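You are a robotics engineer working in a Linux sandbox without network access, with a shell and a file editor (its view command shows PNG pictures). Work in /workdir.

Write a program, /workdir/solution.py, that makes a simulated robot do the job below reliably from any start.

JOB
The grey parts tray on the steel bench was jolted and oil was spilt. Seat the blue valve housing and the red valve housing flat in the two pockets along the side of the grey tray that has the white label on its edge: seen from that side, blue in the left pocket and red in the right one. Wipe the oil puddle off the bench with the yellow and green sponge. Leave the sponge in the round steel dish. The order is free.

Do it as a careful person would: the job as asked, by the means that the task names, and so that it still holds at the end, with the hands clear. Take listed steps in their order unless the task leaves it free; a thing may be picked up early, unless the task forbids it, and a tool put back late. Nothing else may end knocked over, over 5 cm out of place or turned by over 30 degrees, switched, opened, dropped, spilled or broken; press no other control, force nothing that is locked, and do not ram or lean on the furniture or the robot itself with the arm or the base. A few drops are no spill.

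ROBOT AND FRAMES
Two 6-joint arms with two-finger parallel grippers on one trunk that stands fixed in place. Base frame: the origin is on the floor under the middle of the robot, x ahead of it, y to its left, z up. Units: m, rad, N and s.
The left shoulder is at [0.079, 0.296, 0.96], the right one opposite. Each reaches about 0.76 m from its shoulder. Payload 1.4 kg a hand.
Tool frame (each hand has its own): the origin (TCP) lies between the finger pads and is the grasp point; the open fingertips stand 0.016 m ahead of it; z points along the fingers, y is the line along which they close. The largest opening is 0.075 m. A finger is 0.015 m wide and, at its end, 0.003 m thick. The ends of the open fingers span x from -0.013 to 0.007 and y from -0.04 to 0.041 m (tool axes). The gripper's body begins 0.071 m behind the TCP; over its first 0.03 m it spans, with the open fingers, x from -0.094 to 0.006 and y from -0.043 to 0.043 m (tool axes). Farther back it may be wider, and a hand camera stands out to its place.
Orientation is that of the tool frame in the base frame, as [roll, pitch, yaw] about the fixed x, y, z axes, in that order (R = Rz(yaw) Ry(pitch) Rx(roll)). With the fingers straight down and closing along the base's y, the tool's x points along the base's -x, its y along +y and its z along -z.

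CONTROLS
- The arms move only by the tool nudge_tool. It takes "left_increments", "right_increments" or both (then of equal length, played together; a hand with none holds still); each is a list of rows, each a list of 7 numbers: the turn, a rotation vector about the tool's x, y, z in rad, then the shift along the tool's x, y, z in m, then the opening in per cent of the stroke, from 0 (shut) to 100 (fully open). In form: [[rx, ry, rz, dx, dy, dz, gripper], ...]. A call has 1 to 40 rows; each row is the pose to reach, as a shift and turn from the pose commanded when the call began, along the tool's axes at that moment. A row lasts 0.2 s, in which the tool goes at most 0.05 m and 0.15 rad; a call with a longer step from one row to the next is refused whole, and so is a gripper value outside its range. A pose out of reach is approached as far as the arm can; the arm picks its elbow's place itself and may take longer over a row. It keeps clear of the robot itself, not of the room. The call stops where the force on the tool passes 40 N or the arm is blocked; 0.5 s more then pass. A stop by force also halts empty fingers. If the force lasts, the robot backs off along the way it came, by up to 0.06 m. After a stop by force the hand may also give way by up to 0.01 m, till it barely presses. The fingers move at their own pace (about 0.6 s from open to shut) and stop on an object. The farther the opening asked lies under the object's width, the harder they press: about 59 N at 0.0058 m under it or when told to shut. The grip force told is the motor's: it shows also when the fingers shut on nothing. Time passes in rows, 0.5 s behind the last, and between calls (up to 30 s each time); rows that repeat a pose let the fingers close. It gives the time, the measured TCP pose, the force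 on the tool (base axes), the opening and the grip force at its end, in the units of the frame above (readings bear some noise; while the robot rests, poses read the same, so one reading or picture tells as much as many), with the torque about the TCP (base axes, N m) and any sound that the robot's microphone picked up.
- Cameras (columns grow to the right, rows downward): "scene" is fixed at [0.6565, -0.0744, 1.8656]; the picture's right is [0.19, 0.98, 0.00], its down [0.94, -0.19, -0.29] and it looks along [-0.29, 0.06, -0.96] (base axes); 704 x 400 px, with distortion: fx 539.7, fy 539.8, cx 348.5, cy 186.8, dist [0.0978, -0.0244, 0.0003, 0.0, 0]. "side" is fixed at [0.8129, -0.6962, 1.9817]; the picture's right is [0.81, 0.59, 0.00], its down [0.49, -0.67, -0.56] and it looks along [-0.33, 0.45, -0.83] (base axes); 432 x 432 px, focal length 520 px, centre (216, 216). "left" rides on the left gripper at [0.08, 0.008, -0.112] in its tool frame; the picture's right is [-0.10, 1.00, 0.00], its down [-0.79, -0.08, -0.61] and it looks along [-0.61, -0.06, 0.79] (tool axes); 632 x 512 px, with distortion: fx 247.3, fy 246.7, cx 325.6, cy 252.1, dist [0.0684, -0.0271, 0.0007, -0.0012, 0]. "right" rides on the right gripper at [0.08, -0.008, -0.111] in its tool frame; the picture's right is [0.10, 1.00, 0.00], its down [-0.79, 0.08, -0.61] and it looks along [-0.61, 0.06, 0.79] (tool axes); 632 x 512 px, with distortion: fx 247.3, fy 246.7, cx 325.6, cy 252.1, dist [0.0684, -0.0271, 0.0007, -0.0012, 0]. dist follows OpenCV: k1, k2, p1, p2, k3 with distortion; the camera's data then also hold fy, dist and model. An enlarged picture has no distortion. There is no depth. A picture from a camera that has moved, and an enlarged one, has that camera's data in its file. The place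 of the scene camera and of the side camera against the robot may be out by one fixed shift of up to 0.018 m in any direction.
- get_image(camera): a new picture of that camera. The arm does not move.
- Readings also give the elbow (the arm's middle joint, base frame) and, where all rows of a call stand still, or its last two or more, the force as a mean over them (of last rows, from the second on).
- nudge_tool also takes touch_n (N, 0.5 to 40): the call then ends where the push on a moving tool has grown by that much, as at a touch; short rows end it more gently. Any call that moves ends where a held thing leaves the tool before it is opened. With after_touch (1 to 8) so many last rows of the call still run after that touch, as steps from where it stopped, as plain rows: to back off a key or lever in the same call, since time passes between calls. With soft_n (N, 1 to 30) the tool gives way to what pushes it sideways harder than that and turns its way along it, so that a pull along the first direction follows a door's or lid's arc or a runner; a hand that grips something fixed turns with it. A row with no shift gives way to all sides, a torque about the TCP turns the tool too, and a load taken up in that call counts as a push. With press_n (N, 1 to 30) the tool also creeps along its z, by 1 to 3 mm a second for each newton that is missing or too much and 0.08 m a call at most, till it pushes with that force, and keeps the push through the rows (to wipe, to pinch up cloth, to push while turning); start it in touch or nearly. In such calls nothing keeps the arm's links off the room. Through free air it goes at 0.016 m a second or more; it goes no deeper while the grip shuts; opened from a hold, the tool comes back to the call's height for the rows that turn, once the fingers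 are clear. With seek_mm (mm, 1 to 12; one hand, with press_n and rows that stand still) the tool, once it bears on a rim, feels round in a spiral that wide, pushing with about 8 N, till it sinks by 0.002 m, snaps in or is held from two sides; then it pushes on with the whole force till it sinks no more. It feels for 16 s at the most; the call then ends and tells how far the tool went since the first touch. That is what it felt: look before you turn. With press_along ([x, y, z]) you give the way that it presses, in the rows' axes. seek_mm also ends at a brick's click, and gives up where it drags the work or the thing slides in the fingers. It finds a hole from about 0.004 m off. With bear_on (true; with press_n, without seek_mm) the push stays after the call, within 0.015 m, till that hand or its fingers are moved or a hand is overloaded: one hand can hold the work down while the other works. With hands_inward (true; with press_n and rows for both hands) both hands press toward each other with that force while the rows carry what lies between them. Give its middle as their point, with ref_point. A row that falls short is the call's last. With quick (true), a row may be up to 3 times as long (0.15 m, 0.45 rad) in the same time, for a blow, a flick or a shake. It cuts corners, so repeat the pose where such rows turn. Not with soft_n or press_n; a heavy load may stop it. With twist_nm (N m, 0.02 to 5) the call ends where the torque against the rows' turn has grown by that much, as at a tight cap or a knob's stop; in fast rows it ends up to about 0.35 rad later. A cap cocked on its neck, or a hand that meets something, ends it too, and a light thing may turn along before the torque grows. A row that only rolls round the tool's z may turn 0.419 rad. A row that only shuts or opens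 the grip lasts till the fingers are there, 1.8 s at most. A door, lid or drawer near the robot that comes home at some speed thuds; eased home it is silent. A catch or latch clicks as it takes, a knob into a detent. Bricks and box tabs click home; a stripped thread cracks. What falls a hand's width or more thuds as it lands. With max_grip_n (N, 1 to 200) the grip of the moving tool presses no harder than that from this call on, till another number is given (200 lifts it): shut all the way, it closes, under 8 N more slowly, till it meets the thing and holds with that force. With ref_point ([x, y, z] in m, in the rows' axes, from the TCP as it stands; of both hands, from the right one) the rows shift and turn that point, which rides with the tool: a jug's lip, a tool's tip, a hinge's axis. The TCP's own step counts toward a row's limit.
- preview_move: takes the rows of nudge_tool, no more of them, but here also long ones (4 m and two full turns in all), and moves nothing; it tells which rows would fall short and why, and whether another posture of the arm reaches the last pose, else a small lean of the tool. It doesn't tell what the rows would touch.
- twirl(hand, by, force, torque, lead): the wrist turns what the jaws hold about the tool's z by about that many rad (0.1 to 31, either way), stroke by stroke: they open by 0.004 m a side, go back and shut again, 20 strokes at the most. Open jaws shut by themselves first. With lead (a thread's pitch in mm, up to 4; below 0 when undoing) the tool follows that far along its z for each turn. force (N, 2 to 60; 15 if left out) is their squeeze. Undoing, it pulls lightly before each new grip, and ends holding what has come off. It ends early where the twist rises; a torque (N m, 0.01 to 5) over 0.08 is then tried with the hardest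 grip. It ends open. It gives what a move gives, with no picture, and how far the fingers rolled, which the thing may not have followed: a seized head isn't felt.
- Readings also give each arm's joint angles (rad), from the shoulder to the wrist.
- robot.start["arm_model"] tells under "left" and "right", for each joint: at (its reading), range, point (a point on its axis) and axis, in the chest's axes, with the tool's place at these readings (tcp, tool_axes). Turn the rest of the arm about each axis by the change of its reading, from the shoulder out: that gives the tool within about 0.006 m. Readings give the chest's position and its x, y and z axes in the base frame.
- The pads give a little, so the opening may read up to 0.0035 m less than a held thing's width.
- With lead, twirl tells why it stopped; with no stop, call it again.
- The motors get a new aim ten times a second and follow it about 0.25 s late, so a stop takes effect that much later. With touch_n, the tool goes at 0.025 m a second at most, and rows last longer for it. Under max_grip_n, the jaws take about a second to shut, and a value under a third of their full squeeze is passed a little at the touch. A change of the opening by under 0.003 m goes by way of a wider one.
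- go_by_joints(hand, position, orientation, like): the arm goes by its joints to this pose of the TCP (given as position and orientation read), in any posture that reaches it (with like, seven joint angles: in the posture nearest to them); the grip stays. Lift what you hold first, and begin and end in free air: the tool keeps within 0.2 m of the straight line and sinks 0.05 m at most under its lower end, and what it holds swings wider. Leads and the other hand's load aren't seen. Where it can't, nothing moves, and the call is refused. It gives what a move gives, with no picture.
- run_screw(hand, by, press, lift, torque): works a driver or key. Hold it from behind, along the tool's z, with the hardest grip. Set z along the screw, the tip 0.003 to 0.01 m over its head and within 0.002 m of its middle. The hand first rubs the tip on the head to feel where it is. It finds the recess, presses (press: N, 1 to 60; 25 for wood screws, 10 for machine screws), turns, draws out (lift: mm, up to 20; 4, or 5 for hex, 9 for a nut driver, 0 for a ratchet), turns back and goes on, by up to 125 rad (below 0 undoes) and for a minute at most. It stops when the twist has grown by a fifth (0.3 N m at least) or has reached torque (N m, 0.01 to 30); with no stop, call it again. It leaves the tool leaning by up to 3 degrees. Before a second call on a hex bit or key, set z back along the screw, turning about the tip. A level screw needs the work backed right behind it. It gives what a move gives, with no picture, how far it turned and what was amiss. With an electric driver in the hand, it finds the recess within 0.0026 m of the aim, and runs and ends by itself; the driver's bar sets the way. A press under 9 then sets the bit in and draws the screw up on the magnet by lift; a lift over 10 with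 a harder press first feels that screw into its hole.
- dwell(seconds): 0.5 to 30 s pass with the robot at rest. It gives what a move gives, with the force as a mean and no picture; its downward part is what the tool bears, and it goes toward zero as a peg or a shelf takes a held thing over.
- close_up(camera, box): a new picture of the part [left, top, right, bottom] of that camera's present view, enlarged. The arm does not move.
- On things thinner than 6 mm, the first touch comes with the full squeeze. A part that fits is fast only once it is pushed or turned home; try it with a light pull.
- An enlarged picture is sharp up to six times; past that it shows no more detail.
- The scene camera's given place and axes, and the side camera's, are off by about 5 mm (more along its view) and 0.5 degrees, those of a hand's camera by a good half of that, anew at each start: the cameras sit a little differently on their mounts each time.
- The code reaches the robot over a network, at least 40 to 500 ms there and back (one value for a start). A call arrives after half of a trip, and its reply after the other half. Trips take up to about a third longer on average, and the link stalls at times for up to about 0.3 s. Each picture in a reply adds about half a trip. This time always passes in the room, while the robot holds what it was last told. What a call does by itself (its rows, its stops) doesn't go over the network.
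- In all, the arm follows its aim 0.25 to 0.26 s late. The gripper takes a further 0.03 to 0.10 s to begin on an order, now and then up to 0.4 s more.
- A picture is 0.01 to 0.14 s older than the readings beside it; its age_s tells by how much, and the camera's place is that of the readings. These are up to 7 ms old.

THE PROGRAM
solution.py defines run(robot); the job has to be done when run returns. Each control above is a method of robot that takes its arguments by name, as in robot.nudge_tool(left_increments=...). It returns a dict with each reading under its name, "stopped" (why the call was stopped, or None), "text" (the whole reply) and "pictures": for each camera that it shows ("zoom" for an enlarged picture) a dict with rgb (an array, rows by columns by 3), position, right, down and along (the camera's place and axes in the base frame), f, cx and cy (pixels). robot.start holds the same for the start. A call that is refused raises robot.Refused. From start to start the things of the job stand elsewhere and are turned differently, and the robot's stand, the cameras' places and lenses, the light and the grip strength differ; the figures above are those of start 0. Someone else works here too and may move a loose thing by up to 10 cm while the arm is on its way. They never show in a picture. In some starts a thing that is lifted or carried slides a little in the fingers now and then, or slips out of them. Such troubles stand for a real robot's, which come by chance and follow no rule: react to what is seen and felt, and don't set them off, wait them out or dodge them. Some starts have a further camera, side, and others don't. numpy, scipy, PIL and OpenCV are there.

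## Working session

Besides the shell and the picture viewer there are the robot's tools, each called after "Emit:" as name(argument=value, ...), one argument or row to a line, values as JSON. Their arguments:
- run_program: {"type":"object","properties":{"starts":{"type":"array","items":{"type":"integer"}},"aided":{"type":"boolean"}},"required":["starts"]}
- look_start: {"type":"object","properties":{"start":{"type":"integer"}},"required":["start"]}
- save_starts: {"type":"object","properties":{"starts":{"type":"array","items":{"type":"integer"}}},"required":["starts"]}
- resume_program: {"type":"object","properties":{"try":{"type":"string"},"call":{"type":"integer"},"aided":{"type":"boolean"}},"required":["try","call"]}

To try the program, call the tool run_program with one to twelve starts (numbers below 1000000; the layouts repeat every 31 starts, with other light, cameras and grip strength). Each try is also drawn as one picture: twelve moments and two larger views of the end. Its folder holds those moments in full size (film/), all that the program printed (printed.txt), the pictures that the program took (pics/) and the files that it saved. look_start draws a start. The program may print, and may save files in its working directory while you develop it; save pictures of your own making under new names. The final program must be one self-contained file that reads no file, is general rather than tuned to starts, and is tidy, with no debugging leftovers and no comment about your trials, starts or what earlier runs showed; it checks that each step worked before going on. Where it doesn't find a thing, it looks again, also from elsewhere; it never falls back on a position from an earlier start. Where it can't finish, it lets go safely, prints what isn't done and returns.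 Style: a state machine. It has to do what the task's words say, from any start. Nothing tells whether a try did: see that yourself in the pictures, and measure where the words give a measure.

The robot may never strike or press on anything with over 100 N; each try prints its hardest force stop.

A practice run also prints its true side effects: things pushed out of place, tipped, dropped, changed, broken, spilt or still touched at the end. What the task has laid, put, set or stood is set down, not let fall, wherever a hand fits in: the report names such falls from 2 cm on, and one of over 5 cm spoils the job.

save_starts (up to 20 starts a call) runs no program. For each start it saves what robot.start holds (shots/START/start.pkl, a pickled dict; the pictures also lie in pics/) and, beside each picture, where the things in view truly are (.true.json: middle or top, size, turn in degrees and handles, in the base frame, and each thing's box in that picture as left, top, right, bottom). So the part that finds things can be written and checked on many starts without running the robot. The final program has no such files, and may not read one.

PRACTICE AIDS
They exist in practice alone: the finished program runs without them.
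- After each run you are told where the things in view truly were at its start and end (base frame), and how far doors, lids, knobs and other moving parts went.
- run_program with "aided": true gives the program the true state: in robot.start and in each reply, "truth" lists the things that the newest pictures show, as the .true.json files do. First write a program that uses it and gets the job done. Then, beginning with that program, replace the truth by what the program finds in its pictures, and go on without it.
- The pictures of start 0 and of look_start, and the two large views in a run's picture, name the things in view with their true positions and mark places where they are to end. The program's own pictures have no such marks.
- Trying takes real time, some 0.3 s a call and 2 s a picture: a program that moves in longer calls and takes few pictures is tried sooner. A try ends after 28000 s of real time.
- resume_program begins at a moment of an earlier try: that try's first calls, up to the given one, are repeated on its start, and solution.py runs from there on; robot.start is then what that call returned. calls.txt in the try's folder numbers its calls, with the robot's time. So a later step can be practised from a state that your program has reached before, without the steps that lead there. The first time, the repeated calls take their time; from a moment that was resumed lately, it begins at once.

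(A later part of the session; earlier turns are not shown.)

```bash
cd /workdir; ls -la . src dev runs view | head -120; cat src/a_vision.py
```

```text
.:
total 44
drwxr-xr-x  9 agent agent 4096 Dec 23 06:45 .
drwxr-xr-x 22 root  root  4096 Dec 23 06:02 ..
drwxr-xr-x  2 agent agent 4096 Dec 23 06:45 dev
drwxr-xr-x  2 agent agent 4096 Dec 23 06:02 pics
drwxr-xr-x 13 agent agent 4096 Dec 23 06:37 runs
drwxr-xr-x 42 agent agent 4096 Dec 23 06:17 shots
-rw-r--r--  1 agent agent 4926 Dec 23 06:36 solution.py
drwxr-xr-x  2 agent agent 4096 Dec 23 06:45 src
drwxr-xr-x  3 agent agent 4096 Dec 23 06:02 start0
drwxr-xr-x  2 agent agent 4096 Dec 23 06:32 view

dev:
total 48
drwxr-xr-x 2 agent agent 4096 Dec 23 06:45 .
drwxr-xr-x 9 agent agent 4096 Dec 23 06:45 ..
-rw-r--r-- 1 agent agent 1928 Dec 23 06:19 base.py
-rw-r--r-- 1 agent agent 1333 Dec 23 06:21 err0.py
-rw-r--r-- 1 agent agent  588 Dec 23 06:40 fing.py
-rw-r--r-- 1 agent agent 1636 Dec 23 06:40 fing2.py
-rw-r--r-- 1 agent agent 2679 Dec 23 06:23 kin.py
-rw-r--r-- 1 agent agent  415 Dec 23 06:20 m.py
-rw-r--r-- 1 agent agent 3898 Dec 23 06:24 probe_head.py
-rw-r--r-- 1 agent agent  762 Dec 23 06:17 sheet.py
-rw-r--r-- 1 agent agent 1246 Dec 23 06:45 t_scene.py
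-rw-r--r-- 1 agent agent  802 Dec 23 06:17 truth.py

runs:
total 52
drwxr-xr-x 13 agent agent 4096 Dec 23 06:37 .
drwxr-xr-x  9 agent agent 4096 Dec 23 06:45 ..
drwxr-xr-x  4 agent agent 4096 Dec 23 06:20 003_start0
drwxr-xr-x  4 agent agent 4096 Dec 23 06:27 004_start0
drwxr-xr-x  4 agent agent 4096 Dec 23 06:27 004_start8
drwxr-xr-x  4 agent agent 4096 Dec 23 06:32 005_start4
drwxr-xr-x  4 agent agent 4096 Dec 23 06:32 005_start7
drwxr-xr-x  4 agent agent 4096 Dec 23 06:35 006_start0
drwxr-xr-x  4 agent agent 4096 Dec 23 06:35 006_start8
drwxr-xr-x  4 agent agent 4096 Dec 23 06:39 007_start0
drwxr-xr-x  4 agent agent 4096 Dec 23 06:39 007_start12
drwxr-xr-x  4 agent agent 4096 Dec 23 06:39 007_start5
drwxr-xr-x  4 agent agent 4096 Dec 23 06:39 007_start8

src:
total 28
drwxr-xr-x 2 agent agent  4096 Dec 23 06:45 .
drwxr-xr-x 9 agent agent  4096 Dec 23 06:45 ..
-rw-r--r-- 1 agent agent 16399 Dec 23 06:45 a_vision.py

view:
total 18368
drwxr-xr-x 2 agent agent    4096 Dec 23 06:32 .
drwxr-xr-x 9 agent agent    4096 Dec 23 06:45 ..
-rw-r--r-- 1 agent agent 1489307 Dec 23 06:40 a.png
-rw-r--r-- 1 agent agent 1812326 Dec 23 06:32 b.png
-rw-r--r-- 1 agent agent 3233367 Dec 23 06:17 scene_0.png
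-rw-r--r-- 1 agent agent 3302562 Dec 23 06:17 scene_16.png
-rw-r--r-- 1 agent agent 3085646 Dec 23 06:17 scene_24.png
-rw-r--r-- 1 agent agent 3261260 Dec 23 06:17 scene_8.png
-rw-r--r-- 1 agent agent 2600152 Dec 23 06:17 w.png
"""Seat two valve housings in the grey tray, wipe up the oil and leave the sponge in the dish.

The fixed camera maps the bench. Each grasp and each set-down is then steered by the
camera of the hand that does it, by fitting the outline of the thing to the picture.
Poses are 4 x 4 matrices in the frame of that map; lengths are in m, angles in rad.
"""
from dataclasses import dataclass, field
from itertools import product
from typing import Callable

import cv2
import numpy as np
from scipy.spatial import cKDTree
from scipy.spatial.transform import Rotation

BENCH = 0.8
UP = np.array([0.0, 0.0, 1.0])
FINGERS_DOWN = np.diag([-1.0, 1.0, -1.0])
FULL_OPENING = 0.075
WORK_AREA = np.array([[0.24, -0.62], [0.76, 0.56]])


# ---------------------------------------------------------------- geometry

def rotation(vector):
    return cv2.Rodrigues(np.asarray(vector, float))[0]


def rotation_vector(matrix):
    return Rotation.from_matrix(matrix).as_rotvec()


def frame(position=(0, 0, 0), axes=np.eye(3)):
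    pose = np.eye(4)
    pose[:3, :3], pose[:3, 3] = axes, position
    return pose


def level(x, y, z, yaw):
    return frame((x, y, z), rotation(yaw * UP))


def apply(pose, points):
    return np.asarray(points) @ pose[:3, :3].T + pose[:3, 3]


def shifted(pose, shift):
    return frame(shift) @ pose


def perturbed(pose, change, pivot):
    """The pose turned by change[:3] about the pivot and shifted by change[3:]."""
    axes = rotation(change[:3])
    return frame(pivot - axes @ pivot + change[3:], axes) @ pose


def yaw_of(pose):
    return np.arctan2(pose[1, 0], pose[0, 0])


def tilt_of(pose):
    return np.arccos(np.clip(pose[2, 2], -1, 1))


def wrapped(angle, period=2 * np.pi):
    return (angle + period / 2) % period - period / 2


def distance(a, b):
    return np.linalg.norm(a[:3, 3] - b[:3, 3])


def lattice(*axes):
    return np.array(list(product(*axes)), float)


def outline(length, width, radius, centre=(0, 0, 0), spacing=0.003):
    """Evenly spaced points on a level rounded rectangle, and their outward normals."""
    angles = (np.arange(64) + 0.5) * np.pi / 32
    rays = np.c_[np.cos(angles), np.sin(angles)]
    loop = np.sign(rays) * [length / 2 - radius, width / 2 - radius] + radius * rays
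    loop = np.r_[loop, loop[:1]]
    sides = np.diff(loop, axis=0)
    lengths = np.linalg.norm(sides, axis=1)
    run = np.r_[0, np.cumsum(lengths)]
    count = max(8, int(run[-1] / spacing))
    places = (np.arange(count) + 0.5) * run[-1] / count
    side = np.searchsorted(run, places) - 1
    along = sides[side] / lengths[side, None]
    points = loop[side] + along * (places - run[side])[:, None]
    return np.c_[points, np.zeros(count)] + centre, np.c_[along[:, 1], -along[:, 0], np.zeros(count)]


# ---------------------------------------------------------------- what the things look like

def ramp(value, low, high):
    return np.clip((value - low) / (high - low), 0, 1)


def red(r, g, b):
    return ramp((r - np.maximum(g, b)) / (r + 15), 0.15, 0.35) * ramp((b - g) / (r + 15), -0.25, -0.15)


def blue(r, g, b):
    return ramp((b - r) / (b + 15), 0.08, 0.2) * ramp((b - g) / (b + 15), -0.03, 0.03)


def green(r, g, b):
    return ramp((g - np.maximum(r, b)) / (g + 15), 0.08, 0.2)


def teal(r, g, b):
    return ramp((np.minimum(g, b) - r) / (g + 15), 0.2, 0.35) * ramp(abs(b - g) / (g + 15), 0.3, 0.2)


def grey(r, g, b):
    top = np.maximum(np.maximum(r, g), b)
    return ramp((top - np.minimum(np.minimum(r, g), b)) / (top + 15), 0.3, 0.15)


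def edge_ring(length, width, radius, centre, wall, face, spacing=0.003):
    """Edge rows [point, tangent, two normals]: an edge shows when a normal faces the camera.

    wall is 1 where the wall along the edge looks outward and -1 inward; face is 1 where the
    level face along it looks up and -1 down; with 0 that side does not count.
    """
    points, normals = outline(length, width, radius, centre, spacing)
    return np.stack([points, np.cross(UP, normals), wall * normals, face * UP + 0 * normals], axis=1)


def box_edges(size, radius, spacing=0.003):
    return [edge_ring(*size[:2], radius, (0, 0, z), 1, face, spacing) for z, face in ((size[2], 1), (0, -1))]


@dataclass(eq=False)
class Shape:
    """A thing as the cameras see it, in a frame at the middle of its underside."""
    name: str
    size: tuple
    edges: np.ndarray
    tint: Callable
    yaws: np.ndarray
    stands_out: bool = True
    inside: np.ndarray = field(init=False)
    outside: np.ndarray = field(init=False)

    def __post_init__(self):
        length, width, height = self.size
        self.inside = lattice(np.linspace(-0.33, 0.33, 5) * length, np.linspace(-0.33, 0.33, 4) * width, [height])
        self.outside = outline(length + 0.03, width + 0.03, 0.015, (0, 0, height), 0.015)[0]

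    def corners(self, margin=0.0):
        length, width, height = self.size
        return lattice([-length / 2 - margin, length / 2 + margin], [-width / 2 - margin, width / 2 + margin], [0, height])

    def visible_edges(self, pose, eye):
        edges = self.edges @ pose[:3, :3].T
        points = edges[:, 0] + pose[:3, 3]
        sight = eye - points
        sight /= np.linalg.norm(sight, axis=1)[:, None]
        shown = np.einsum('nkc,nc->nk', edges[:, 2:], sight).max(axis=1) > 0.15
        return points[shown], edges[shown, 1]


def make_housing(name, tint):
    size = (0.060, 0.028, 0.022)
    port = edge_ring(0.012, 0.012, 0.006, (0.013, 0.002, size[2]), 0, 1, 0.002)
    edges = np.concatenate([*box_edges(size, 0.0035, 0.002), port])
    return Shape(name, size, edges, tint, np.radians(np.arange(0, 360, 10)))


def make_tray():
    """Its label is on the -x side; seen from there, +y is on the left."""
    size = (0.144, 0.190, 0.016)
    rings = box_edges(size, 0.003, 0.005)
    for x, y in product((-0.036, 0.036), (-0.047, 0.047)):
        rings.append(edge_ring(0.034, 0.066, 0.005, (x, y, size[2]), 0, 1))
        rings.append(edge_ring(0.034, 0.066, 0.005, (x, y, POCKET_FLOOR), -1, 0))
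    return Shape('grey tray', size, np.concatenate(rings), grey, np.radians(np.arange(-90, 90, 3)), False)


def make_sponge():
    size = (0.091, 0.061, 0.032)
    return Shape('sponge', size, np.concatenate(box_edges(size, 0.008)), green, np.radians(np.arange(0, 180, 7.5)))


def make_dish():
    rim = edge_ring(0.148, 0.148, 0.074, (0, 0, 0.042), 0, 1)
    floor = edge_ring(0.118, 0.118, 0.059, (0, 0, DISH_FLOOR), -1, 0, 0.006)
    return Shape('steel dish', (0.148, 0.148, 0.042), np.r_[rim, floor], grey, np.zeros(1), False)


POCKET_FLOOR = 0.008
DISH_FLOOR = 0.014
BLUE = make_housing('blue housing', blue)
RED = make_housing('red housing', red)
TRAY = make_tray()
SPONGE = make_sponge()
DISH = make_dish()


# ---------------------------------------------------------------- pictures

class Picture:
    """A camera's picture with its place; `hidden` marks the pixels that are not to be used."""

    def __init__(self, data):
        self.pose = frame(data['position'], Rotation.from_matrix(np.c_[data['right'], data['down'], data['along']]).as_matrix())
        self.focal = np.array([data['f'], data.get('fy', data['f'])])
        self.centre = np.array([data['cx'], data['cy']])
        self.dist = np.asarray(data.get('dist', np.zeros(5)), float)
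        rgb = data['rgb'].astype(np.float32)
        self.hidden = np.zeros(rgb.shape[:2], np.uint8)
        some = rgb[::4, ::4].reshape(-1, 3)
        plain = some[(some.min(axis=1) > 0.55 * some.max(axis=1)) & (some.min(axis=1) > 50) & (some.max(axis=1) < 250)]
        cast = np.median(plain / plain.mean(axis=1)[:, None], axis=0) if len(plain) else 1.0
        clipped = ramp(rgb.min(axis=2, keepdims=True), 235, 250)
        self.rgb = cv2.GaussianBlur((rgb / (cast + clipped * (1 - cast))).astype(np.float32), (0, 0), 0.7)

    @property
    def eye(self):
        return self.pose[:3, 3]

    def pixels(self, points):
        local = (np.asarray(points) - self.eye) @ self.pose[:3, :3]
        ray = np.clip(local[..., :2] / np.maximum(local[..., 2:], 1e-3), -1.8, 1.8)
        k1, k2, p1, p2, k3 = self.dist
        x, y = ray[..., 0], ray[..., 1]
        r2 = np.minimum(x * x + y * y, 3.0)
        gain = 1 + r2 * (k1 + r2 * (k2 + r2 * k3))
        bent = np.stack([x * gain + 2 * p1 * x * y + p2 * (r2 + 2 * x * x),
                         y * gain + 2 * p2 * x * y + p1 * (r2 + 2 * y * y)], axis=-1)
        return bent * self.focal + self.centre

    def sample(self, pixels):
        """The colours at a 2-D array of pixels, and whether each is in plain view."""
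        pixels = pixels.astype(np.float32)
        colours = cv2.remap(self.rgb, pixels, None, cv2.INTER_LINEAR, borderMode=cv2.BORDER_REPLICATE)
        hidden = cv2.remap(self.hidden, pixels, None, cv2.INTER_NEAREST, borderValue=1)
        return colours, hidden == 0

    def share(self, tint, points):
        """How much of the visible points has the tint."""
        colours, seen = self.sample(self.pixels(points)[None])
        return float(tint(*colours[seen].T).mean()) if seen.any() else 0.0

    def hide(self, points, margin=2):
        hull = cv2.convexHull(np.round(self.pixels(points)).astype(np.int32))
        cv2.fillConvexPoly(self.hidden, hull, 1)
        cv2.polylines(self.hidden, [hull], True, 1, 2 * margin + 1)

    def top_view(self, low, high, height, step):
        """The plane at this height seen from straight above: colours, visibility and places."""
        xs, ys = np.meshgrid(np.arange(low[0], high[0], step), np.arange(low[1], high[1], step), indexing='ij')
        places = np.stack([xs, ys, np.full_like(xs, height)], axis=-1)
        return *self.sample(self.pixels(places)), places

    def onto_plane(self, points, height):
        rays = points - self.eye
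        return self.eye + rays * (height - self.eye[2]) / np.minimum(rays[..., 2:], -1e-3)


# ---------------------------------------------------------------- fitting shapes to pictures

@dataclass
class Fit:
    pose: np.ndarray
    support: float
    colour: float
    seen: float

    @property
    def score(self):
        return self.support + 0.5 * self.colour


def edge_maps(view, seen, directions=8):
    """For each direction of an edge's normal, how strong an edge lies near each cell."""
    shade = cv2.GaussianBlur(np.log(view + 25), (0, 0), 0.8)
    along_x, along_y = np.gradient(shade, axis=(0, 1))
    usable = cv2.erode(seen.astype(np.uint8), np.ones((5, 5))) > 0
    maps = []
    for angle in np.arange(directions) * np.pi / directions:
        across = np.linalg.norm(along_x * np.cos(angle) + along_y * np.sin(angle), axis=2)
        aslant = np.linalg.norm(along_y * np.cos(angle) - along_x * np.sin(angle), axis=2)
        strength = np.maximum(across - aslant, 0)
        maps.append(cv2.GaussianBlur(np.where(usable, strength / (strength + 0.05), 0.2).astype(np.float32), (0, 0), 1.0))
    return maps


def search(picture, shape, guesses, low, high, step, keep):
    """Slide each guessed pose over the area from low to high; return the best few matches."""
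    height = apply(guesses[0], shape.corners())[:, 2].max()
    pad = int((0.8 * max(shape.size) + 0.03) / step)
    view, seen, places = picture.top_view(low - pad * step, high + pad * step, height, step)
    maps = edge_maps(view, seen)
    tint = np.where(seen, shape.tint(*view.transpose(2, 0, 1)), 0.3).astype(np.float32)
    rows, columns = seen.shape[0] - 2 * pad, seen.shape[1] - 2 * pad

    def mean_over(layers, points, middle):
        cells = np.clip(np.round((points - middle)[:, :2] / step).astype(int) + pad, 0, 2 * pad)
        total = np.zeros((rows, columns), np.float32)
        for layer, (i, j) in zip(layers, cells):
            total += layer[i:i + rows, j:j + columns]
        return total / len(cells)

    matches = []
    for guess in guesses:
        points, tangents = shape.visible_edges(guess, picture.eye)
        on_top = np.flatnonzero(apply(np.linalg.inv(guess), points)[:, 2] > shape.size[2] - 0.002)
        on_top = on_top[::1 + len(on_top) // 150]
        if not len(on_top):
            continue
        points, tangents = points[on_top], tangents[on_top]
        middle = picture.onto_plane(apply(guess, shape.size[2] * UP), height)
        normals = np.round(np.arctan2(tangents[:, 0], -tangents[:, 1]) * len(maps) / np.pi).astype(int) % len(maps)
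        score = mean_over([maps[k] for k in normals], picture.onto_plane(points, height), middle)
        for spots, weight in ((shape.inside, 0.5), (shape.outside, -0.4 * shape.stands_out)):
            if weight:
                score += weight * mean_over([tint] * len(spots), picture.onto_plane(apply(guess, spots), height), middle)
        i, j = np.unravel_index(score.argmax(), score.shape)
        depth = (picture.eye[2] - apply(guess, shape.size[2] * UP)[2]) / (picture.eye[2] - height)
        matches.append((score[i, j], shifted(guess, (places[i + pad, j + pad] - middle) * depth)))
    matches.sort(key=lambda match: -match[0])
    return [pose for _, pose in matches[:keep]]


def nearest_edges(picture, points, tangents, span):
    """Look across each edge point for an edge in the picture, about span pixels each way.

    Returns the pixels, their normals, how far along the normal the edge lies, its strength
    (0 to 1) and whether the point is in plain view.
    """
    pixels = picture.pixels(points)
    along = picture.pixels(points + 1e-4 * tangents) - pixels
    along /= np.linalg.norm(along, axis=1)[:, None] + 1e-12
    normals = along[:, ::-1] * [1, -1]
    offsets = np.arange(-np.ceil(2 * span) - 2, np.ceil(2 * span) + 2.1, 0.5)
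    line = pixels[:, None] + offsets[None, :, None] * normals[:, None]
    strips = [picture.sample(line + k * along[:, None]) for k in (-1.5, 0, 1.5)]
    profile, seen = sum(strip[0] for strip in strips) / 3, strips[1][1]
    slope = np.linalg.norm(profile[:, 2:] - profile[:, :-2], axis=2)
    before, here, after = slope[:, :-2], slope[:, 1:-1], slope[:, 2:]
    contrast = here / (np.linalg.norm(profile[:, 2:-2], axis=2) + 40)
    strength = contrast ** 2 / (contrast ** 2 + 0.02 ** 2) * ((here >= before) & (here > after) & seen[:, :-4] & seen[:, 4:])
    places = offsets[2:-2] + 0.25 * np.clip((after - before) / (2 * here - before - after + 1e-6), -1, 1)
    best = (strength * contrast ** 0.3 * np.exp(-0.5 * (places / span) ** 2)).argmax(axis=1)
    each, middle = np.arange(len(points)), len(offsets) // 2
    return pixels, normals, places[each, best], strength[each, best], seen[:, middle - 3:middle + 4].all(axis=1)


def refine(picture, shape, start, prior, spread, pivot, slack=0.003):
    """Pull the shape's edges onto those of the picture, from a start up to slack metres off.

    spread holds the standard deviations of the turn (about the pivot) and shift from the prior.
    """
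    step = start @ np.linalg.inv(prior)
    change = np.r_[rotation_vector(step[:3, :3]), apply(step, pivot) - pivot]
    scale = picture.focal[0] / np.linalg.norm(start[:3, 3] - picture.eye)
    finest = max(1.0, 0.0005 * scale)
    for span in np.r_[np.geomspace(max(slack * scale, 1.5), finest, 7), finest, finest]:
        pose = perturbed(prior, change, pivot)
        points, tangents = shape.visible_edges(pose, picture.eye)
        if len(points) < 10:
            return Fit(pose, 0, 0, 0)
        pixels, normals, gaps, strength, seen = nearest_edges(picture, points, tangents, span)
        local = apply(np.linalg.inv(pose), points)
        slopes = np.stack([((picture.pixels(apply(perturbed(prior, change + 1e-5 * unit, pivot), local)) - pixels) * normals).sum(axis=1)
                           for unit in np.eye(6)], axis=1) / 1e-5
        update = np.zeros(6)
        for _ in range(3):
            weights = seen * strength / (1 + ((gaps - slopes @ update) / (0.6 * span)) ** 2) ** 2 / span ** 2
            update = np.linalg.solve(slopes.T @ (weights[:, None] * slopes) + np.diag(spread ** -2.0),
                                     slopes.T @ (weights * gaps) - change / spread ** 2)
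        change = change + update
    pose = perturbed(prior, change, pivot)
    support = (seen * strength * np.exp(-0.5 * (gaps / finest) ** 2)).sum() / max(seen.sum(), 20)
    colour = picture.share(shape.tint, apply(pose, shape.inside))
    if shape.stands_out:
        colour -= picture.share(shape.tint, apply(pose, shape.outside))
    return Fit(pose, support, colour, seen.mean())
```

```bash
cd /workdir; cat dev/kin.py dev/base.py dev/probe_head.py dev/t_scene.py dev/truth.py dev/sheet.py dev/m.py; cat solution.py
```

```text
import sys; sys.path.insert(0,'/workdir/dev')
from base import *; from sheet import load; from truth import truth
class Kin:
    def __init__(s,start,h):
        m=start['arm_model'][h]; c=np.array(start['chest position'])
        k=[0,1,3,4,5,6]
        s.at=np.array(m['at'])[k]; s.lim=np.array(m['range'])[k]; s.pt=np.array(m['point'])[k]+c; s.ax=np.array(m['axis'])[k]
        s.ax/=np.linalg.norm(s.ax,axis=1)[:,None]
        s.tcp=np.array(m['tcp'])+c; s.R=Rot.from_matrix(np.array(m['tool_axes']).T).as_matrix()
    def fk(s,q):
        R=np.eye(3);t=np.zeros(3);P=[];A=[]
        for p,a,d in zip(s.pt,s.ax,q-s.at):
            P.append(R@p+t);A.append(R@a)
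            Q=cv2.Rodrigues(a*d)[0]; t=t+R@(p-Q@p); R=R@Q
        return R@s.tcp+t,R@s.R,np.array(P),np.array(A)
    def ik(s,p,R,q=None):
        q=s.at.copy() if q is None else q.copy()
        for i in range(40):
            p0,R0,P,A=s.fk(q); e=np.r_[p-p0,0.2*cv2.Rodrigues(R@R0.T)[0].ravel()]
            if np.linalg.norm(e)<2e-4: return q
            J=np.r_[np.cross(A,p0-P).T,0.2*A.T]
            dq=J.T@np.linalg.solve(J@J.T+1e-4*np.eye(6),e); dq*=min(1,0.5/np.abs(dq).max())
            q=np.clip(q+dq,s.lim[:,0],s.lim[:,1])
        return None
def sponge_yaw(t):
    c=np.array(t['corners'])[:,:2]; e=[c[1]-c[0],c[2]-c[1]]; e=max(e,key=np.linalg.norm); return np.arctan2(e[1],e[0])
if __name__=='__main__':
  for s in range(31):
    d=load(s); K={h:Kin(d,h) for h in('left','right')}; o=[]
    for t in truth(s):
        if t['name']=='valve housing' and t['centre'][2]<0.815: h='left';yaw=np.radians(t['yaw'])
        elif t['name']=='sponge': h='right';yaw=sponge_yaw(t); sp=np.array(t['centre'])
        else: continue
        p=np.array(t['centre'])+[0,0,0.012]; best=None
        rad=p[:2]-K[h].pt[0][:2]; ra=np.arctan2(rad[1],rad[0])
        rel=(yaw-ra+np.pi/2)%np.pi-np.pi/2
        res=[]
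        for mode in('pitch','any'):
          best=None
          for tilt in range(0,50,3):
            for y in (ra+rel,ra+rel-np.sign(rel)*np.pi):
                R0=Rz(y)@DOWN
                for ax in ([R0[:,1],-R0[:,1]] if mode=='pitch' else [np.array([np.sin(ra),-np.cos(ra),0])]):
                    q=K[h].ik(p,Rot.from_rotvec(ax*np.radians(tilt)).as_matrix()@R0)
                    if q is not None and q[2]>0.3 and abs(q[5])<1.95: best=tilt
            if best is not None: break
          res.append(best)
        o.append(f"{t['name'][:3]} d={np.linalg.norm(rad):.3f} rel={np.degrees(rel):4.0f} {res}")
    tr=[t for t in truth(s) if t['name']=='grey tray first pocket'][0]['top']
    reader=np.array([tr[0]+0.25,tr[1]-0.526])
    print(s,' | '.join(o),'reader',(reader-sp[:2]).round(3))
import numpy as np, cv2, pickle
from scipy.spatial.transform import Rotation as Rot
np.set_printoptions(precision=4,suppress=True,linewidth=200)
DOWN=np.diag([-1.,1,-1])
def Rz(a): return Rot.from_euler('z',a).as_matrix()
class Bot:
    def __init__(s,robot):
        s.r=robot; s.last=robot.start; s.log=[]; s.grip={'left':100,'right':100}
    def pose(s,h):
        return np.array(s.last[h+'_position']),Rot.from_euler('xyz',s.last[h+'_orientation']).as_matrix()
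    def rec(s,tag,r):
        s.log.append((tag,r)); 
        if 'left_position' in r: s.last=r
        return r
    def move(s,h,p,R,grip=None,step=0.03,astep=0.12,hold=0,**kw):
        p0,R0=s.pose(h)
        if grip is not None: s.grip[h]=grip
        d=R0.T@(np.array(p)-p0); w=Rot.from_matrix(R0.T@R).as_rotvec()
        n=int(max(1,np.ceil(np.linalg.norm(d)/step),np.ceil(np.linalg.norm(w)/astep)))
        rows=[[*(w*k/n),*(d*k/n),s.grip[h]] for k in range(1,n+1)]
        rows+= [rows[-1]]*hold
        rows=[[float(x) for x in r] for r in rows]
        r=s.rec('move',s.r.nudge_tool(**{h+'_increments':rows},**kw))
        p1,R1=s.pose(h)
        print(h,'t',r['clock'],'err mm',(p1-p)*1000,'deg',np.degrees(Rot.from_matrix(R1@R.T).as_rotvec()),'F',r[h+'_force'],'open',r[h+'_opening'],r[h+'_grasp_force'],r['stopped'],list(r.get('pictures',{})))
        return r
    def img(s,c,tag='img'): return s.rec(tag,s.r.get_image(camera=c))
    def zoom(s,c,box,tag='zoom'): return s.rec(tag,s.r.close_up(camera=c,box=[int(b) for b in box]))
    def save(s): pickle.dump(s.log,open('log.pkl','wb'))
def project(pic,P):
    P=np.atleast_2d(P)-pic['position']
    x,y,z=P@pic['right'],P@pic['down'],P@pic['along']
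    x,y=x/z,y/z
    k1,k2,p1,p2,k3=pic.get('dist',np.zeros(5))
    r2=x*x+y*y; g=1+k1*r2+k2*r2**2+k3*r2**3
    xd=x*g+2*p1*x*y+p2*(r2+2*x*x); yd=y*g+p1*(r2+2*y*y)+2*p2*x*y
    return np.c_[pic['cx']+pic['f']*xd,pic['cy']+pic.get('fy',pic['f'])*yd]
import numpy as np, cv2, pickle
from scipy.spatial.transform import Rotation as Rot
np.set_printoptions(precision=4,suppress=True,linewidth=200)
DOWN=np.diag([-1.,1,-1])
def Rz(a): return Rot.from_euler('z',a).as_matrix()
class Bot:
    def __init__(s,robot):
        s.r=robot; s.last=robot.start; s.log=[]; s.grip={'left':100,'right':100}
    def pose(s,h):
        return np.array(s.last[h+'_position']),Rot.from_euler('xyz',s.last[h+'_orientation']).as_matrix()
    def rec(s,tag,r):
        s.log.append((tag,r)); 
        if 'left_position' in r: s.last=r
        return r
    def move(s,h,p,R,grip=None,step=0.03,astep=0.12,hold=0,**kw):
        p0,R0=s.pose(h)
        if grip is not None: s.grip[h]=grip
        d=R0.T@(np.array(p)-p0); w=Rot.from_matrix(R0.T@R).as_rotvec()
        n=int(max(1,np.ceil(np.linalg.norm(d)/step),np.ceil(np.linalg.norm(w)/astep)))
        rows=[[*(w*k/n),*(d*k/n),s.grip[h]] for k in range(1,n+1)]
        rows+= [rows[-1]]*hold
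        rows=[[float(x) for x in r] for r in rows]
        r=s.rec('move',s.r.nudge_tool(**{h+'_increments':rows},**kw))
        p1,R1=s.pose(h)
        print(h,'t',r['clock'],'err mm',(p1-p)*1000,'deg',np.degrees(Rot.from_matrix(R1@R.T).as_rotvec()),'F',r[h+'_force'],'open',r[h+'_opening'],r[h+'_grasp_force'],r['stopped'],list(r.get('pictures',{})))
        return r
    def img(s,c,tag='img'): return s.rec(tag,s.r.get_image(camera=c))
    def zoom(s,c,box,tag='zoom'): return s.rec(tag,s.r.close_up(camera=c,box=[int(b) for b in box]))
    def save(s): pickle.dump(s.log,open('log.pkl','wb'))
def project(pic,P):
    P=np.atleast_2d(P)-pic['position']
    x,y,z=P@pic['right'],P@pic['down'],P@pic['along']
    x,y=x/z,y/z
    k1,k2,p1,p2,k3=pic.get('dist',np.zeros(5))
    r2=x*x+y*y; g=1+k1*r2+k2*r2**2+k3*r2**3
    xd=x*g+2*p1*x*y+p2*(r2+2*x*x); yd=y*g+p1*(r2+2*y*y)+2*p2*x*y
    return np.c_[pic['cx']+pic['f']*xd,pic['cy']+pic.get('fy',pic['f'])*yd]
class Kin:
    def __init__(s,start,h):
        m=start['arm_model'][h]; c=np.array(start['chest position'])
        k=[0,1,3,4,5,6]
        s.at=np.array(m['at'])[k]; s.lim=np.array(m['range'])[k]; s.pt=np.array(m['point'])[k]+c; s.ax=np.array(m['axis'])[k]
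        s.ax/=np.linalg.norm(s.ax,axis=1)[:,None]
        s.tcp=np.array(m['tcp'])+c; s.R=Rot.from_matrix(np.array(m['tool_axes']).T).as_matrix()
    def fk(s,q):
        R=np.eye(3);t=np.zeros(3);P=[];A=[]
        for p,a,d in zip(s.pt,s.ax,q-s.at):
            P.append(R@p+t);A.append(R@a)
            Q=cv2.Rodrigues(a*d)[0]; t=t+R@(p-Q@p); R=R@Q
        return R@s.tcp+t,R@s.R,np.array(P),np.array(A)
    def ik(s,p,R,q=None):
        q=s.at.copy() if q is None else q.copy()
        for i in range(40):
            p0,R0,P,A=s.fk(q); e=np.r_[p-p0,0.2*cv2.Rodrigues(R@R0.T)[0].ravel()]
            if np.linalg.norm(e)<2e-4: return q
            J=np.r_[np.cross(A,p0-P).T,0.2*A.T]
            dq=J.T@np.linalg.solve(J@J.T+1e-4*np.eye(6),e); dq*=min(1,0.5/np.abs(dq).max())
            q=np.clip(q+dq,s.lim[:,0],s.lim[:,1])
        return None
def sponge_yaw(t):
    c=np.array(t['corners'])[:,:2]; e=[c[1]-c[0],c[2]-c[1]]; e=max(e,key=np.linalg.norm); return np.arctan2(e[1],e[0])

def plan(K,p,yaw,mode):
    rad=p[:2]-K.pt[0][:2]; ra=np.arctan2(rad[1],rad[0]); rel=(yaw-ra+np.pi/2)%np.pi-np.pi/2
    for tilt in range(0,50,3):
        for y in (ra+rel,ra+rel-np.sign(rel)*np.pi):
            R0=Rz(y)@DOWN
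            for ax in [R0[:,1],-R0[:,1]]+([np.array([np.sin(ra),-np.cos(ra),0])] if tilt<10 else []):
                R=Rot.from_rotvec(ax*np.radians(tilt)).as_matrix()@R0
                qs=[K.ik(p+[0,0,dz],R) for dz in(0,0.05)]
                if all(q is not None and q[2]>0.3 and abs(q[5])<1.95 for q in qs): return R,y,tilt
def zoom_at(b,h,P,w,tag):
    pic=b.img(h,tag)['pictures'][h]; u,v=project(pic,P)[0]
    b.zoom(h,[max(0,u-w),max(0,v-w*0.81),min(632,u+w),min(512,v+w*0.81)],tag+'_z')
import sys,time; sys.path[:0]=['/workdir/dev','/workdir/src']
from a_vision import *
from sheet import load,sheet; from truth import truth
np.set_printoptions(precision=3,suppress=True,linewidth=200)
def tr(s):
    T=truth(s); H=sorted([t for t in T if t['name']=='valve housing' and t['centre'][2]<0.815],key=lambda t:t['centre'][0])
    pk=[t for t in T if 'first pocket' in t['name']][0]['top']
    return {BLUE:H[0]['centre'],RED:H[1]['centre'],SPONGE:[t for t in T if t['name']=='sponge'][0]['centre'],DISH:[t for t in T if t['name']=='screw dish'][0]['top'],TRAY:[pk[0]+.036,pk[1]-.047,.808]}
if __name__=='__main__':
  cam=sys.argv[3]
  for s in range(int(sys.argv[1]),int(sys.argv[2])):
    p=Picture(load(s)['pictures'][cam]); o=[]; t0=time.time()
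    for sh,c in tr(s).items():
        G=[level(0.5,0,BENCH,y) for y in sh.yaws]
        C=search(p,sh,G,*WORK_AREA,0.002,3)
        F=[refine(p,sh,c_,c_,np.array([.003,.003,.1,.01,.01,.01]),c_[:3,3]) for c_ in C]
        f=max(F,key=lambda f:f.score); e=(f.pose[:3,3]-[*c[:2],BENCH])*1000
        o.append(f"{sh.name[:4]} {e.round(0).astype(int)} s{f.support:.2f} c{f.colour:.2f}{' !!!' if np.linalg.norm(e[:2])>32 else ''}")
    print(s,' | '.join(o),round(time.time()-t0,1),flush=True)
import json,glob,pickle
def truth(s):
    T={}
    for f in sorted(glob.glob(f'/workdir/shots/{s}/pics/*.true.json')):
        for t in json.load(open(f))['things']:
            p=t.get('centre',t.get('top'))
            T[(t['name'],tuple(p))]=t
    return list(T.values())
if __name__=='__main__':
  for s in range(40):
    d=pickle.load(open(f'/workdir/shots/{s}/start.pkl','rb'))
    print('==',s,list(d['pictures']),d['left_position'],d['right_position'],d['left_orientation'],d['chest position'],d['pictures']['scene']['position'])
    o=[]
    for t in truth(s):
        p=t.get('centre',t.get('top'))
        if t['name']=='valve housing' and p[2]>0.815 and t['tilt']==0: continue
        o.append(f"{t['name'][:11]} {p} {t.get('yaw','')} {t.get('tilt') or ''}")
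    print('   ',' | '.join(o))
import sys,cv2,numpy as np,pickle
def load(s): return pickle.load(open(f'/workdir/shots/{s}/start.pkl','rb'))
def sheet(ims,cols,path):
    h=max(i.shape[0] for i in ims);w=max(i.shape[1] for i in ims)
    rows=(len(ims)+cols-1)//cols
    S=np.zeros((rows*h,cols*w,3),np.uint8)
    for k,i in enumerate(ims):
        if i.ndim==2: i=np.dstack([i]*3)
        S[k//cols*h:k//cols*h+i.shape[0],k%cols*w:k%cols*w+i.shape[1]]=i
    cv2.imwrite(path,S[...,::-1])
if __name__=='__main__':
    cam=sys.argv[1];a,b=int(sys.argv[2]),int(sys.argv[3])
    ims=[]
    for s in range(a,b):
        im=load(s)['pictures'][cam]['rgb'].copy()
        cv2.putText(im,str(s),(5,25),0,0.8,(255,255,0),2);ims.append(im)
    sheet(ims,int(sys.argv[4]),f'/workdir/view/{cam}_{a}.png')
import sys,cv2,glob
sys.path.insert(0,'/workdir/dev')
from sheet import sheet
out,cols=sys.argv[1],int(sys.argv[2]); sc=float(sys.argv[3])
ims=[]
for f in sys.argv[4:]:
    im=cv2.imread(f)[...,::-1].copy()
    if sc!=1: im=cv2.resize(im,None,fx=sc,fy=sc,interpolation=cv2.INTER_AREA)
    cv2.putText(im,f.split('/')[-1][:-4],(3,14),0,0.45,(255,255,0),1); ims.append(im)
sheet(ims,cols,'/workdir/view/'+out+'.png')
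import numpy as np, cv2, pickle
from scipy.spatial.transform import Rotation as Rot
np.set_printoptions(precision=4,suppress=True,linewidth=200)
DOWN=np.diag([-1.,1,-1])
def Rz(a): return Rot.from_euler('z',a).as_matrix()
class Bot:
    def __init__(s,robot):
        s.r=robot; s.last=robot.start; s.log=[]; s.grip={'left':100,'right':100}
    def pose(s,h):
        return np.array(s.last[h+'_position']),Rot.from_euler('xyz',s.last[h+'_orientation']).as_matrix()
    def rec(s,tag,r):
        s.log.append((tag,r)); 
        if 'left_position' in r: s.last=r
        return r
    def move(s,h,p,R,grip=None,step=0.03,astep=0.12,hold=0,**kw):
        p0,R0=s.pose(h)
        if grip is not None: s.grip[h]=grip
        d=R0.T@(np.array(p)-p0); w=Rot.from_matrix(R0.T@R).as_rotvec()
        n=int(max(1,np.ceil(np.linalg.norm(d)/step),np.ceil(np.linalg.norm(w)/astep)))
        rows=[[*(w*k/n),*(d*k/n),s.grip[h]] for k in range(1,n+1)]
        rows+= [rows[-1]]*hold
        rows=[[float(x) for x in r] for r in rows]
        r=s.rec('move',s.r.nudge_tool(**{h+'_increments':rows},**kw))
        p1,R1=s.pose(h)
        print(h,'t',r['clock'],'err mm',(p1-p)*1000,'deg',np.degrees(Rot.from_matrix(R1@R.T).as_rotvec()),'F',r[h+'_force'],'open',r[h+'_opening'],r[h+'_grasp_force'],r['stopped'],list(r.get('pictures',{})))
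        return r
    def img(s,c,tag='img'): return s.rec(tag,s.r.get_image(camera=c))
    def zoom(s,c,box,tag='zoom'): return s.rec(tag,s.r.close_up(camera=c,box=[int(b) for b in box]))
    def save(s): pickle.dump(s.log,open('log.pkl','wb'))
def project(pic,P):
    P=np.atleast_2d(P)-pic['position']
    x,y,z=P@pic['right'],P@pic['down'],P@pic['along']
    x,y=x/z,y/z
    k1,k2,p1,p2,k3=pic.get('dist',np.zeros(5))
    r2=x*x+y*y; g=1+k1*r2+k2*r2**2+k3*r2**3
    xd=x*g+2*p1*x*y+p2*(r2+2*x*x); yd=y*g+p1*(r2+2*y*y)+2*p2*x*y
    return np.c_[pic['cx']+pic['f']*xd,pic['cy']+pic.get('fy',pic['f'])*yd]
class Kin:
    def __init__(s,start,h):
        m=start['arm_model'][h]; c=np.array(start['chest position'])
        k=[0,1,3,4,5,6]
        s.at=np.array(m['at'])[k]; s.lim=np.array(m['range'])[k]; s.pt=np.array(m['point'])[k]+c; s.ax=np.array(m['axis'])[k]
        s.ax/=np.linalg.norm(s.ax,axis=1)[:,None]
        s.tcp=np.array(m['tcp'])+c; s.R=Rot.from_matrix(np.array(m['tool_axes']).T).as_matrix()
    def fk(s,q):
        R=np.eye(3);t=np.zeros(3);P=[];A=[]
        for p,a,d in zip(s.pt,s.ax,q-s.at):
            P.append(R@p+t);A.append(R@a)
            Q=cv2.Rodrigues(a*d)[0]; t=t+R@(p-Q@p); R=R@Q
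        return R@s.tcp+t,R@s.R,np.array(P),np.array(A)
    def ik(s,p,R,q=None):
        q=s.at.copy() if q is None else q.copy()
        for i in range(40):
            p0,R0,P,A=s.fk(q); e=np.r_[p-p0,0.2*cv2.Rodrigues(R@R0.T)[0].ravel()]
            if np.linalg.norm(e)<2e-4: return q
            J=np.r_[np.cross(A,p0-P).T,0.2*A.T]
            dq=J.T@np.linalg.solve(J@J.T+1e-4*np.eye(6),e); dq*=min(1,0.5/np.abs(dq).max())
            q=np.clip(q+dq,s.lim[:,0],s.lim[:,1])
        return None
def sponge_yaw(t):
    c=np.array(t['corners'])[:,:2]; e=[c[1]-c[0],c[2]-c[1]]; e=max(e,key=np.linalg.norm); return np.arctan2(e[1],e[0])

def plan(K,p,yaw,mode):
    rad=p[:2]-K.pt[0][:2]; ra=np.arctan2(rad[1],rad[0]); rel=(yaw-ra+np.pi/2)%np.pi-np.pi/2
    for tilt in range(0,50,3):
        for y in (ra+rel,ra+rel-np.sign(rel)*np.pi):
            R0=Rz(y)@DOWN
            for ax in [R0[:,1],-R0[:,1]]+([np.array([np.sin(ra),-np.cos(ra),0])] if tilt<10 else []):
                R=Rot.from_rotvec(ax*np.radians(tilt)).as_matrix()@R0
                qs=[K.ik(p+[0,0,dz],R) for dz in(0,0.05)]
                if all(q is not None and q[2]>0.3 and abs(q[5])<1.95 for q in qs): return R,y,tilt
def zoom_at(b,h,P,w,tag):
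    pic=b.img(h,tag)['pictures'][h]; u,v=project(pic,P)[0]
    b.zoom(h,[max(0,u-w),max(0,v-w*0.81),min(632,u+w),min(512,v+w*0.81)],tag+'_z')
def run(robot):
    b=Bot(robot)
    for h,sg in(('left',1),('right',-1)):
        K=Kin(robot.start,h)
        for p,R in(([0.43,0.33*sg,0.92],Rz(1.57*sg)@DOWN),([0.55,0.14*sg,0.92],Rot.from_euler('y',-0.4).as_matrix()@DOWN)):
            b.move(h,p,R); q0=K.ik(*b.pose(h)); qc=q0.copy(); S=[]
            print('model err',(K.fk(np.array(b.last[h+'_joint angles'])[[0,1,3,4,5,6]])[0]-b.pose(h)[0])*1000)
            pat=np.array([1,1,-1,1,1,1])
            for d,n in((0.04,1),(-0.04,2),(0.04,2),(-0.04,8),(0.04,8)):
                p0,R0=K.fk(qc)[:2]; qn=q0+d*pat; rows=[]
                for k in range(1,n+1):
                    p1,R1=K.fk(qc+(qn-qc)*k/n)[:2]; rows.append([float(x) for x in(*Rot.from_matrix(R0.T@R1).as_rotvec(),*(R0.T@(p1-p0)),100)])
                b.rec('n',robot.nudge_tool(**{h+'_increments':rows})); qc=qn
                S.append((qc-K.ik(*b.pose(h),qc))*pat*1000)
            print('   band',((S[2]-S[1])/2).round(1),((S[4]-S[3])/2).round(1))
        b.move(h,[0.22,0.48*sg,1.0],Rz(0.8*sg)@DOWN)
```

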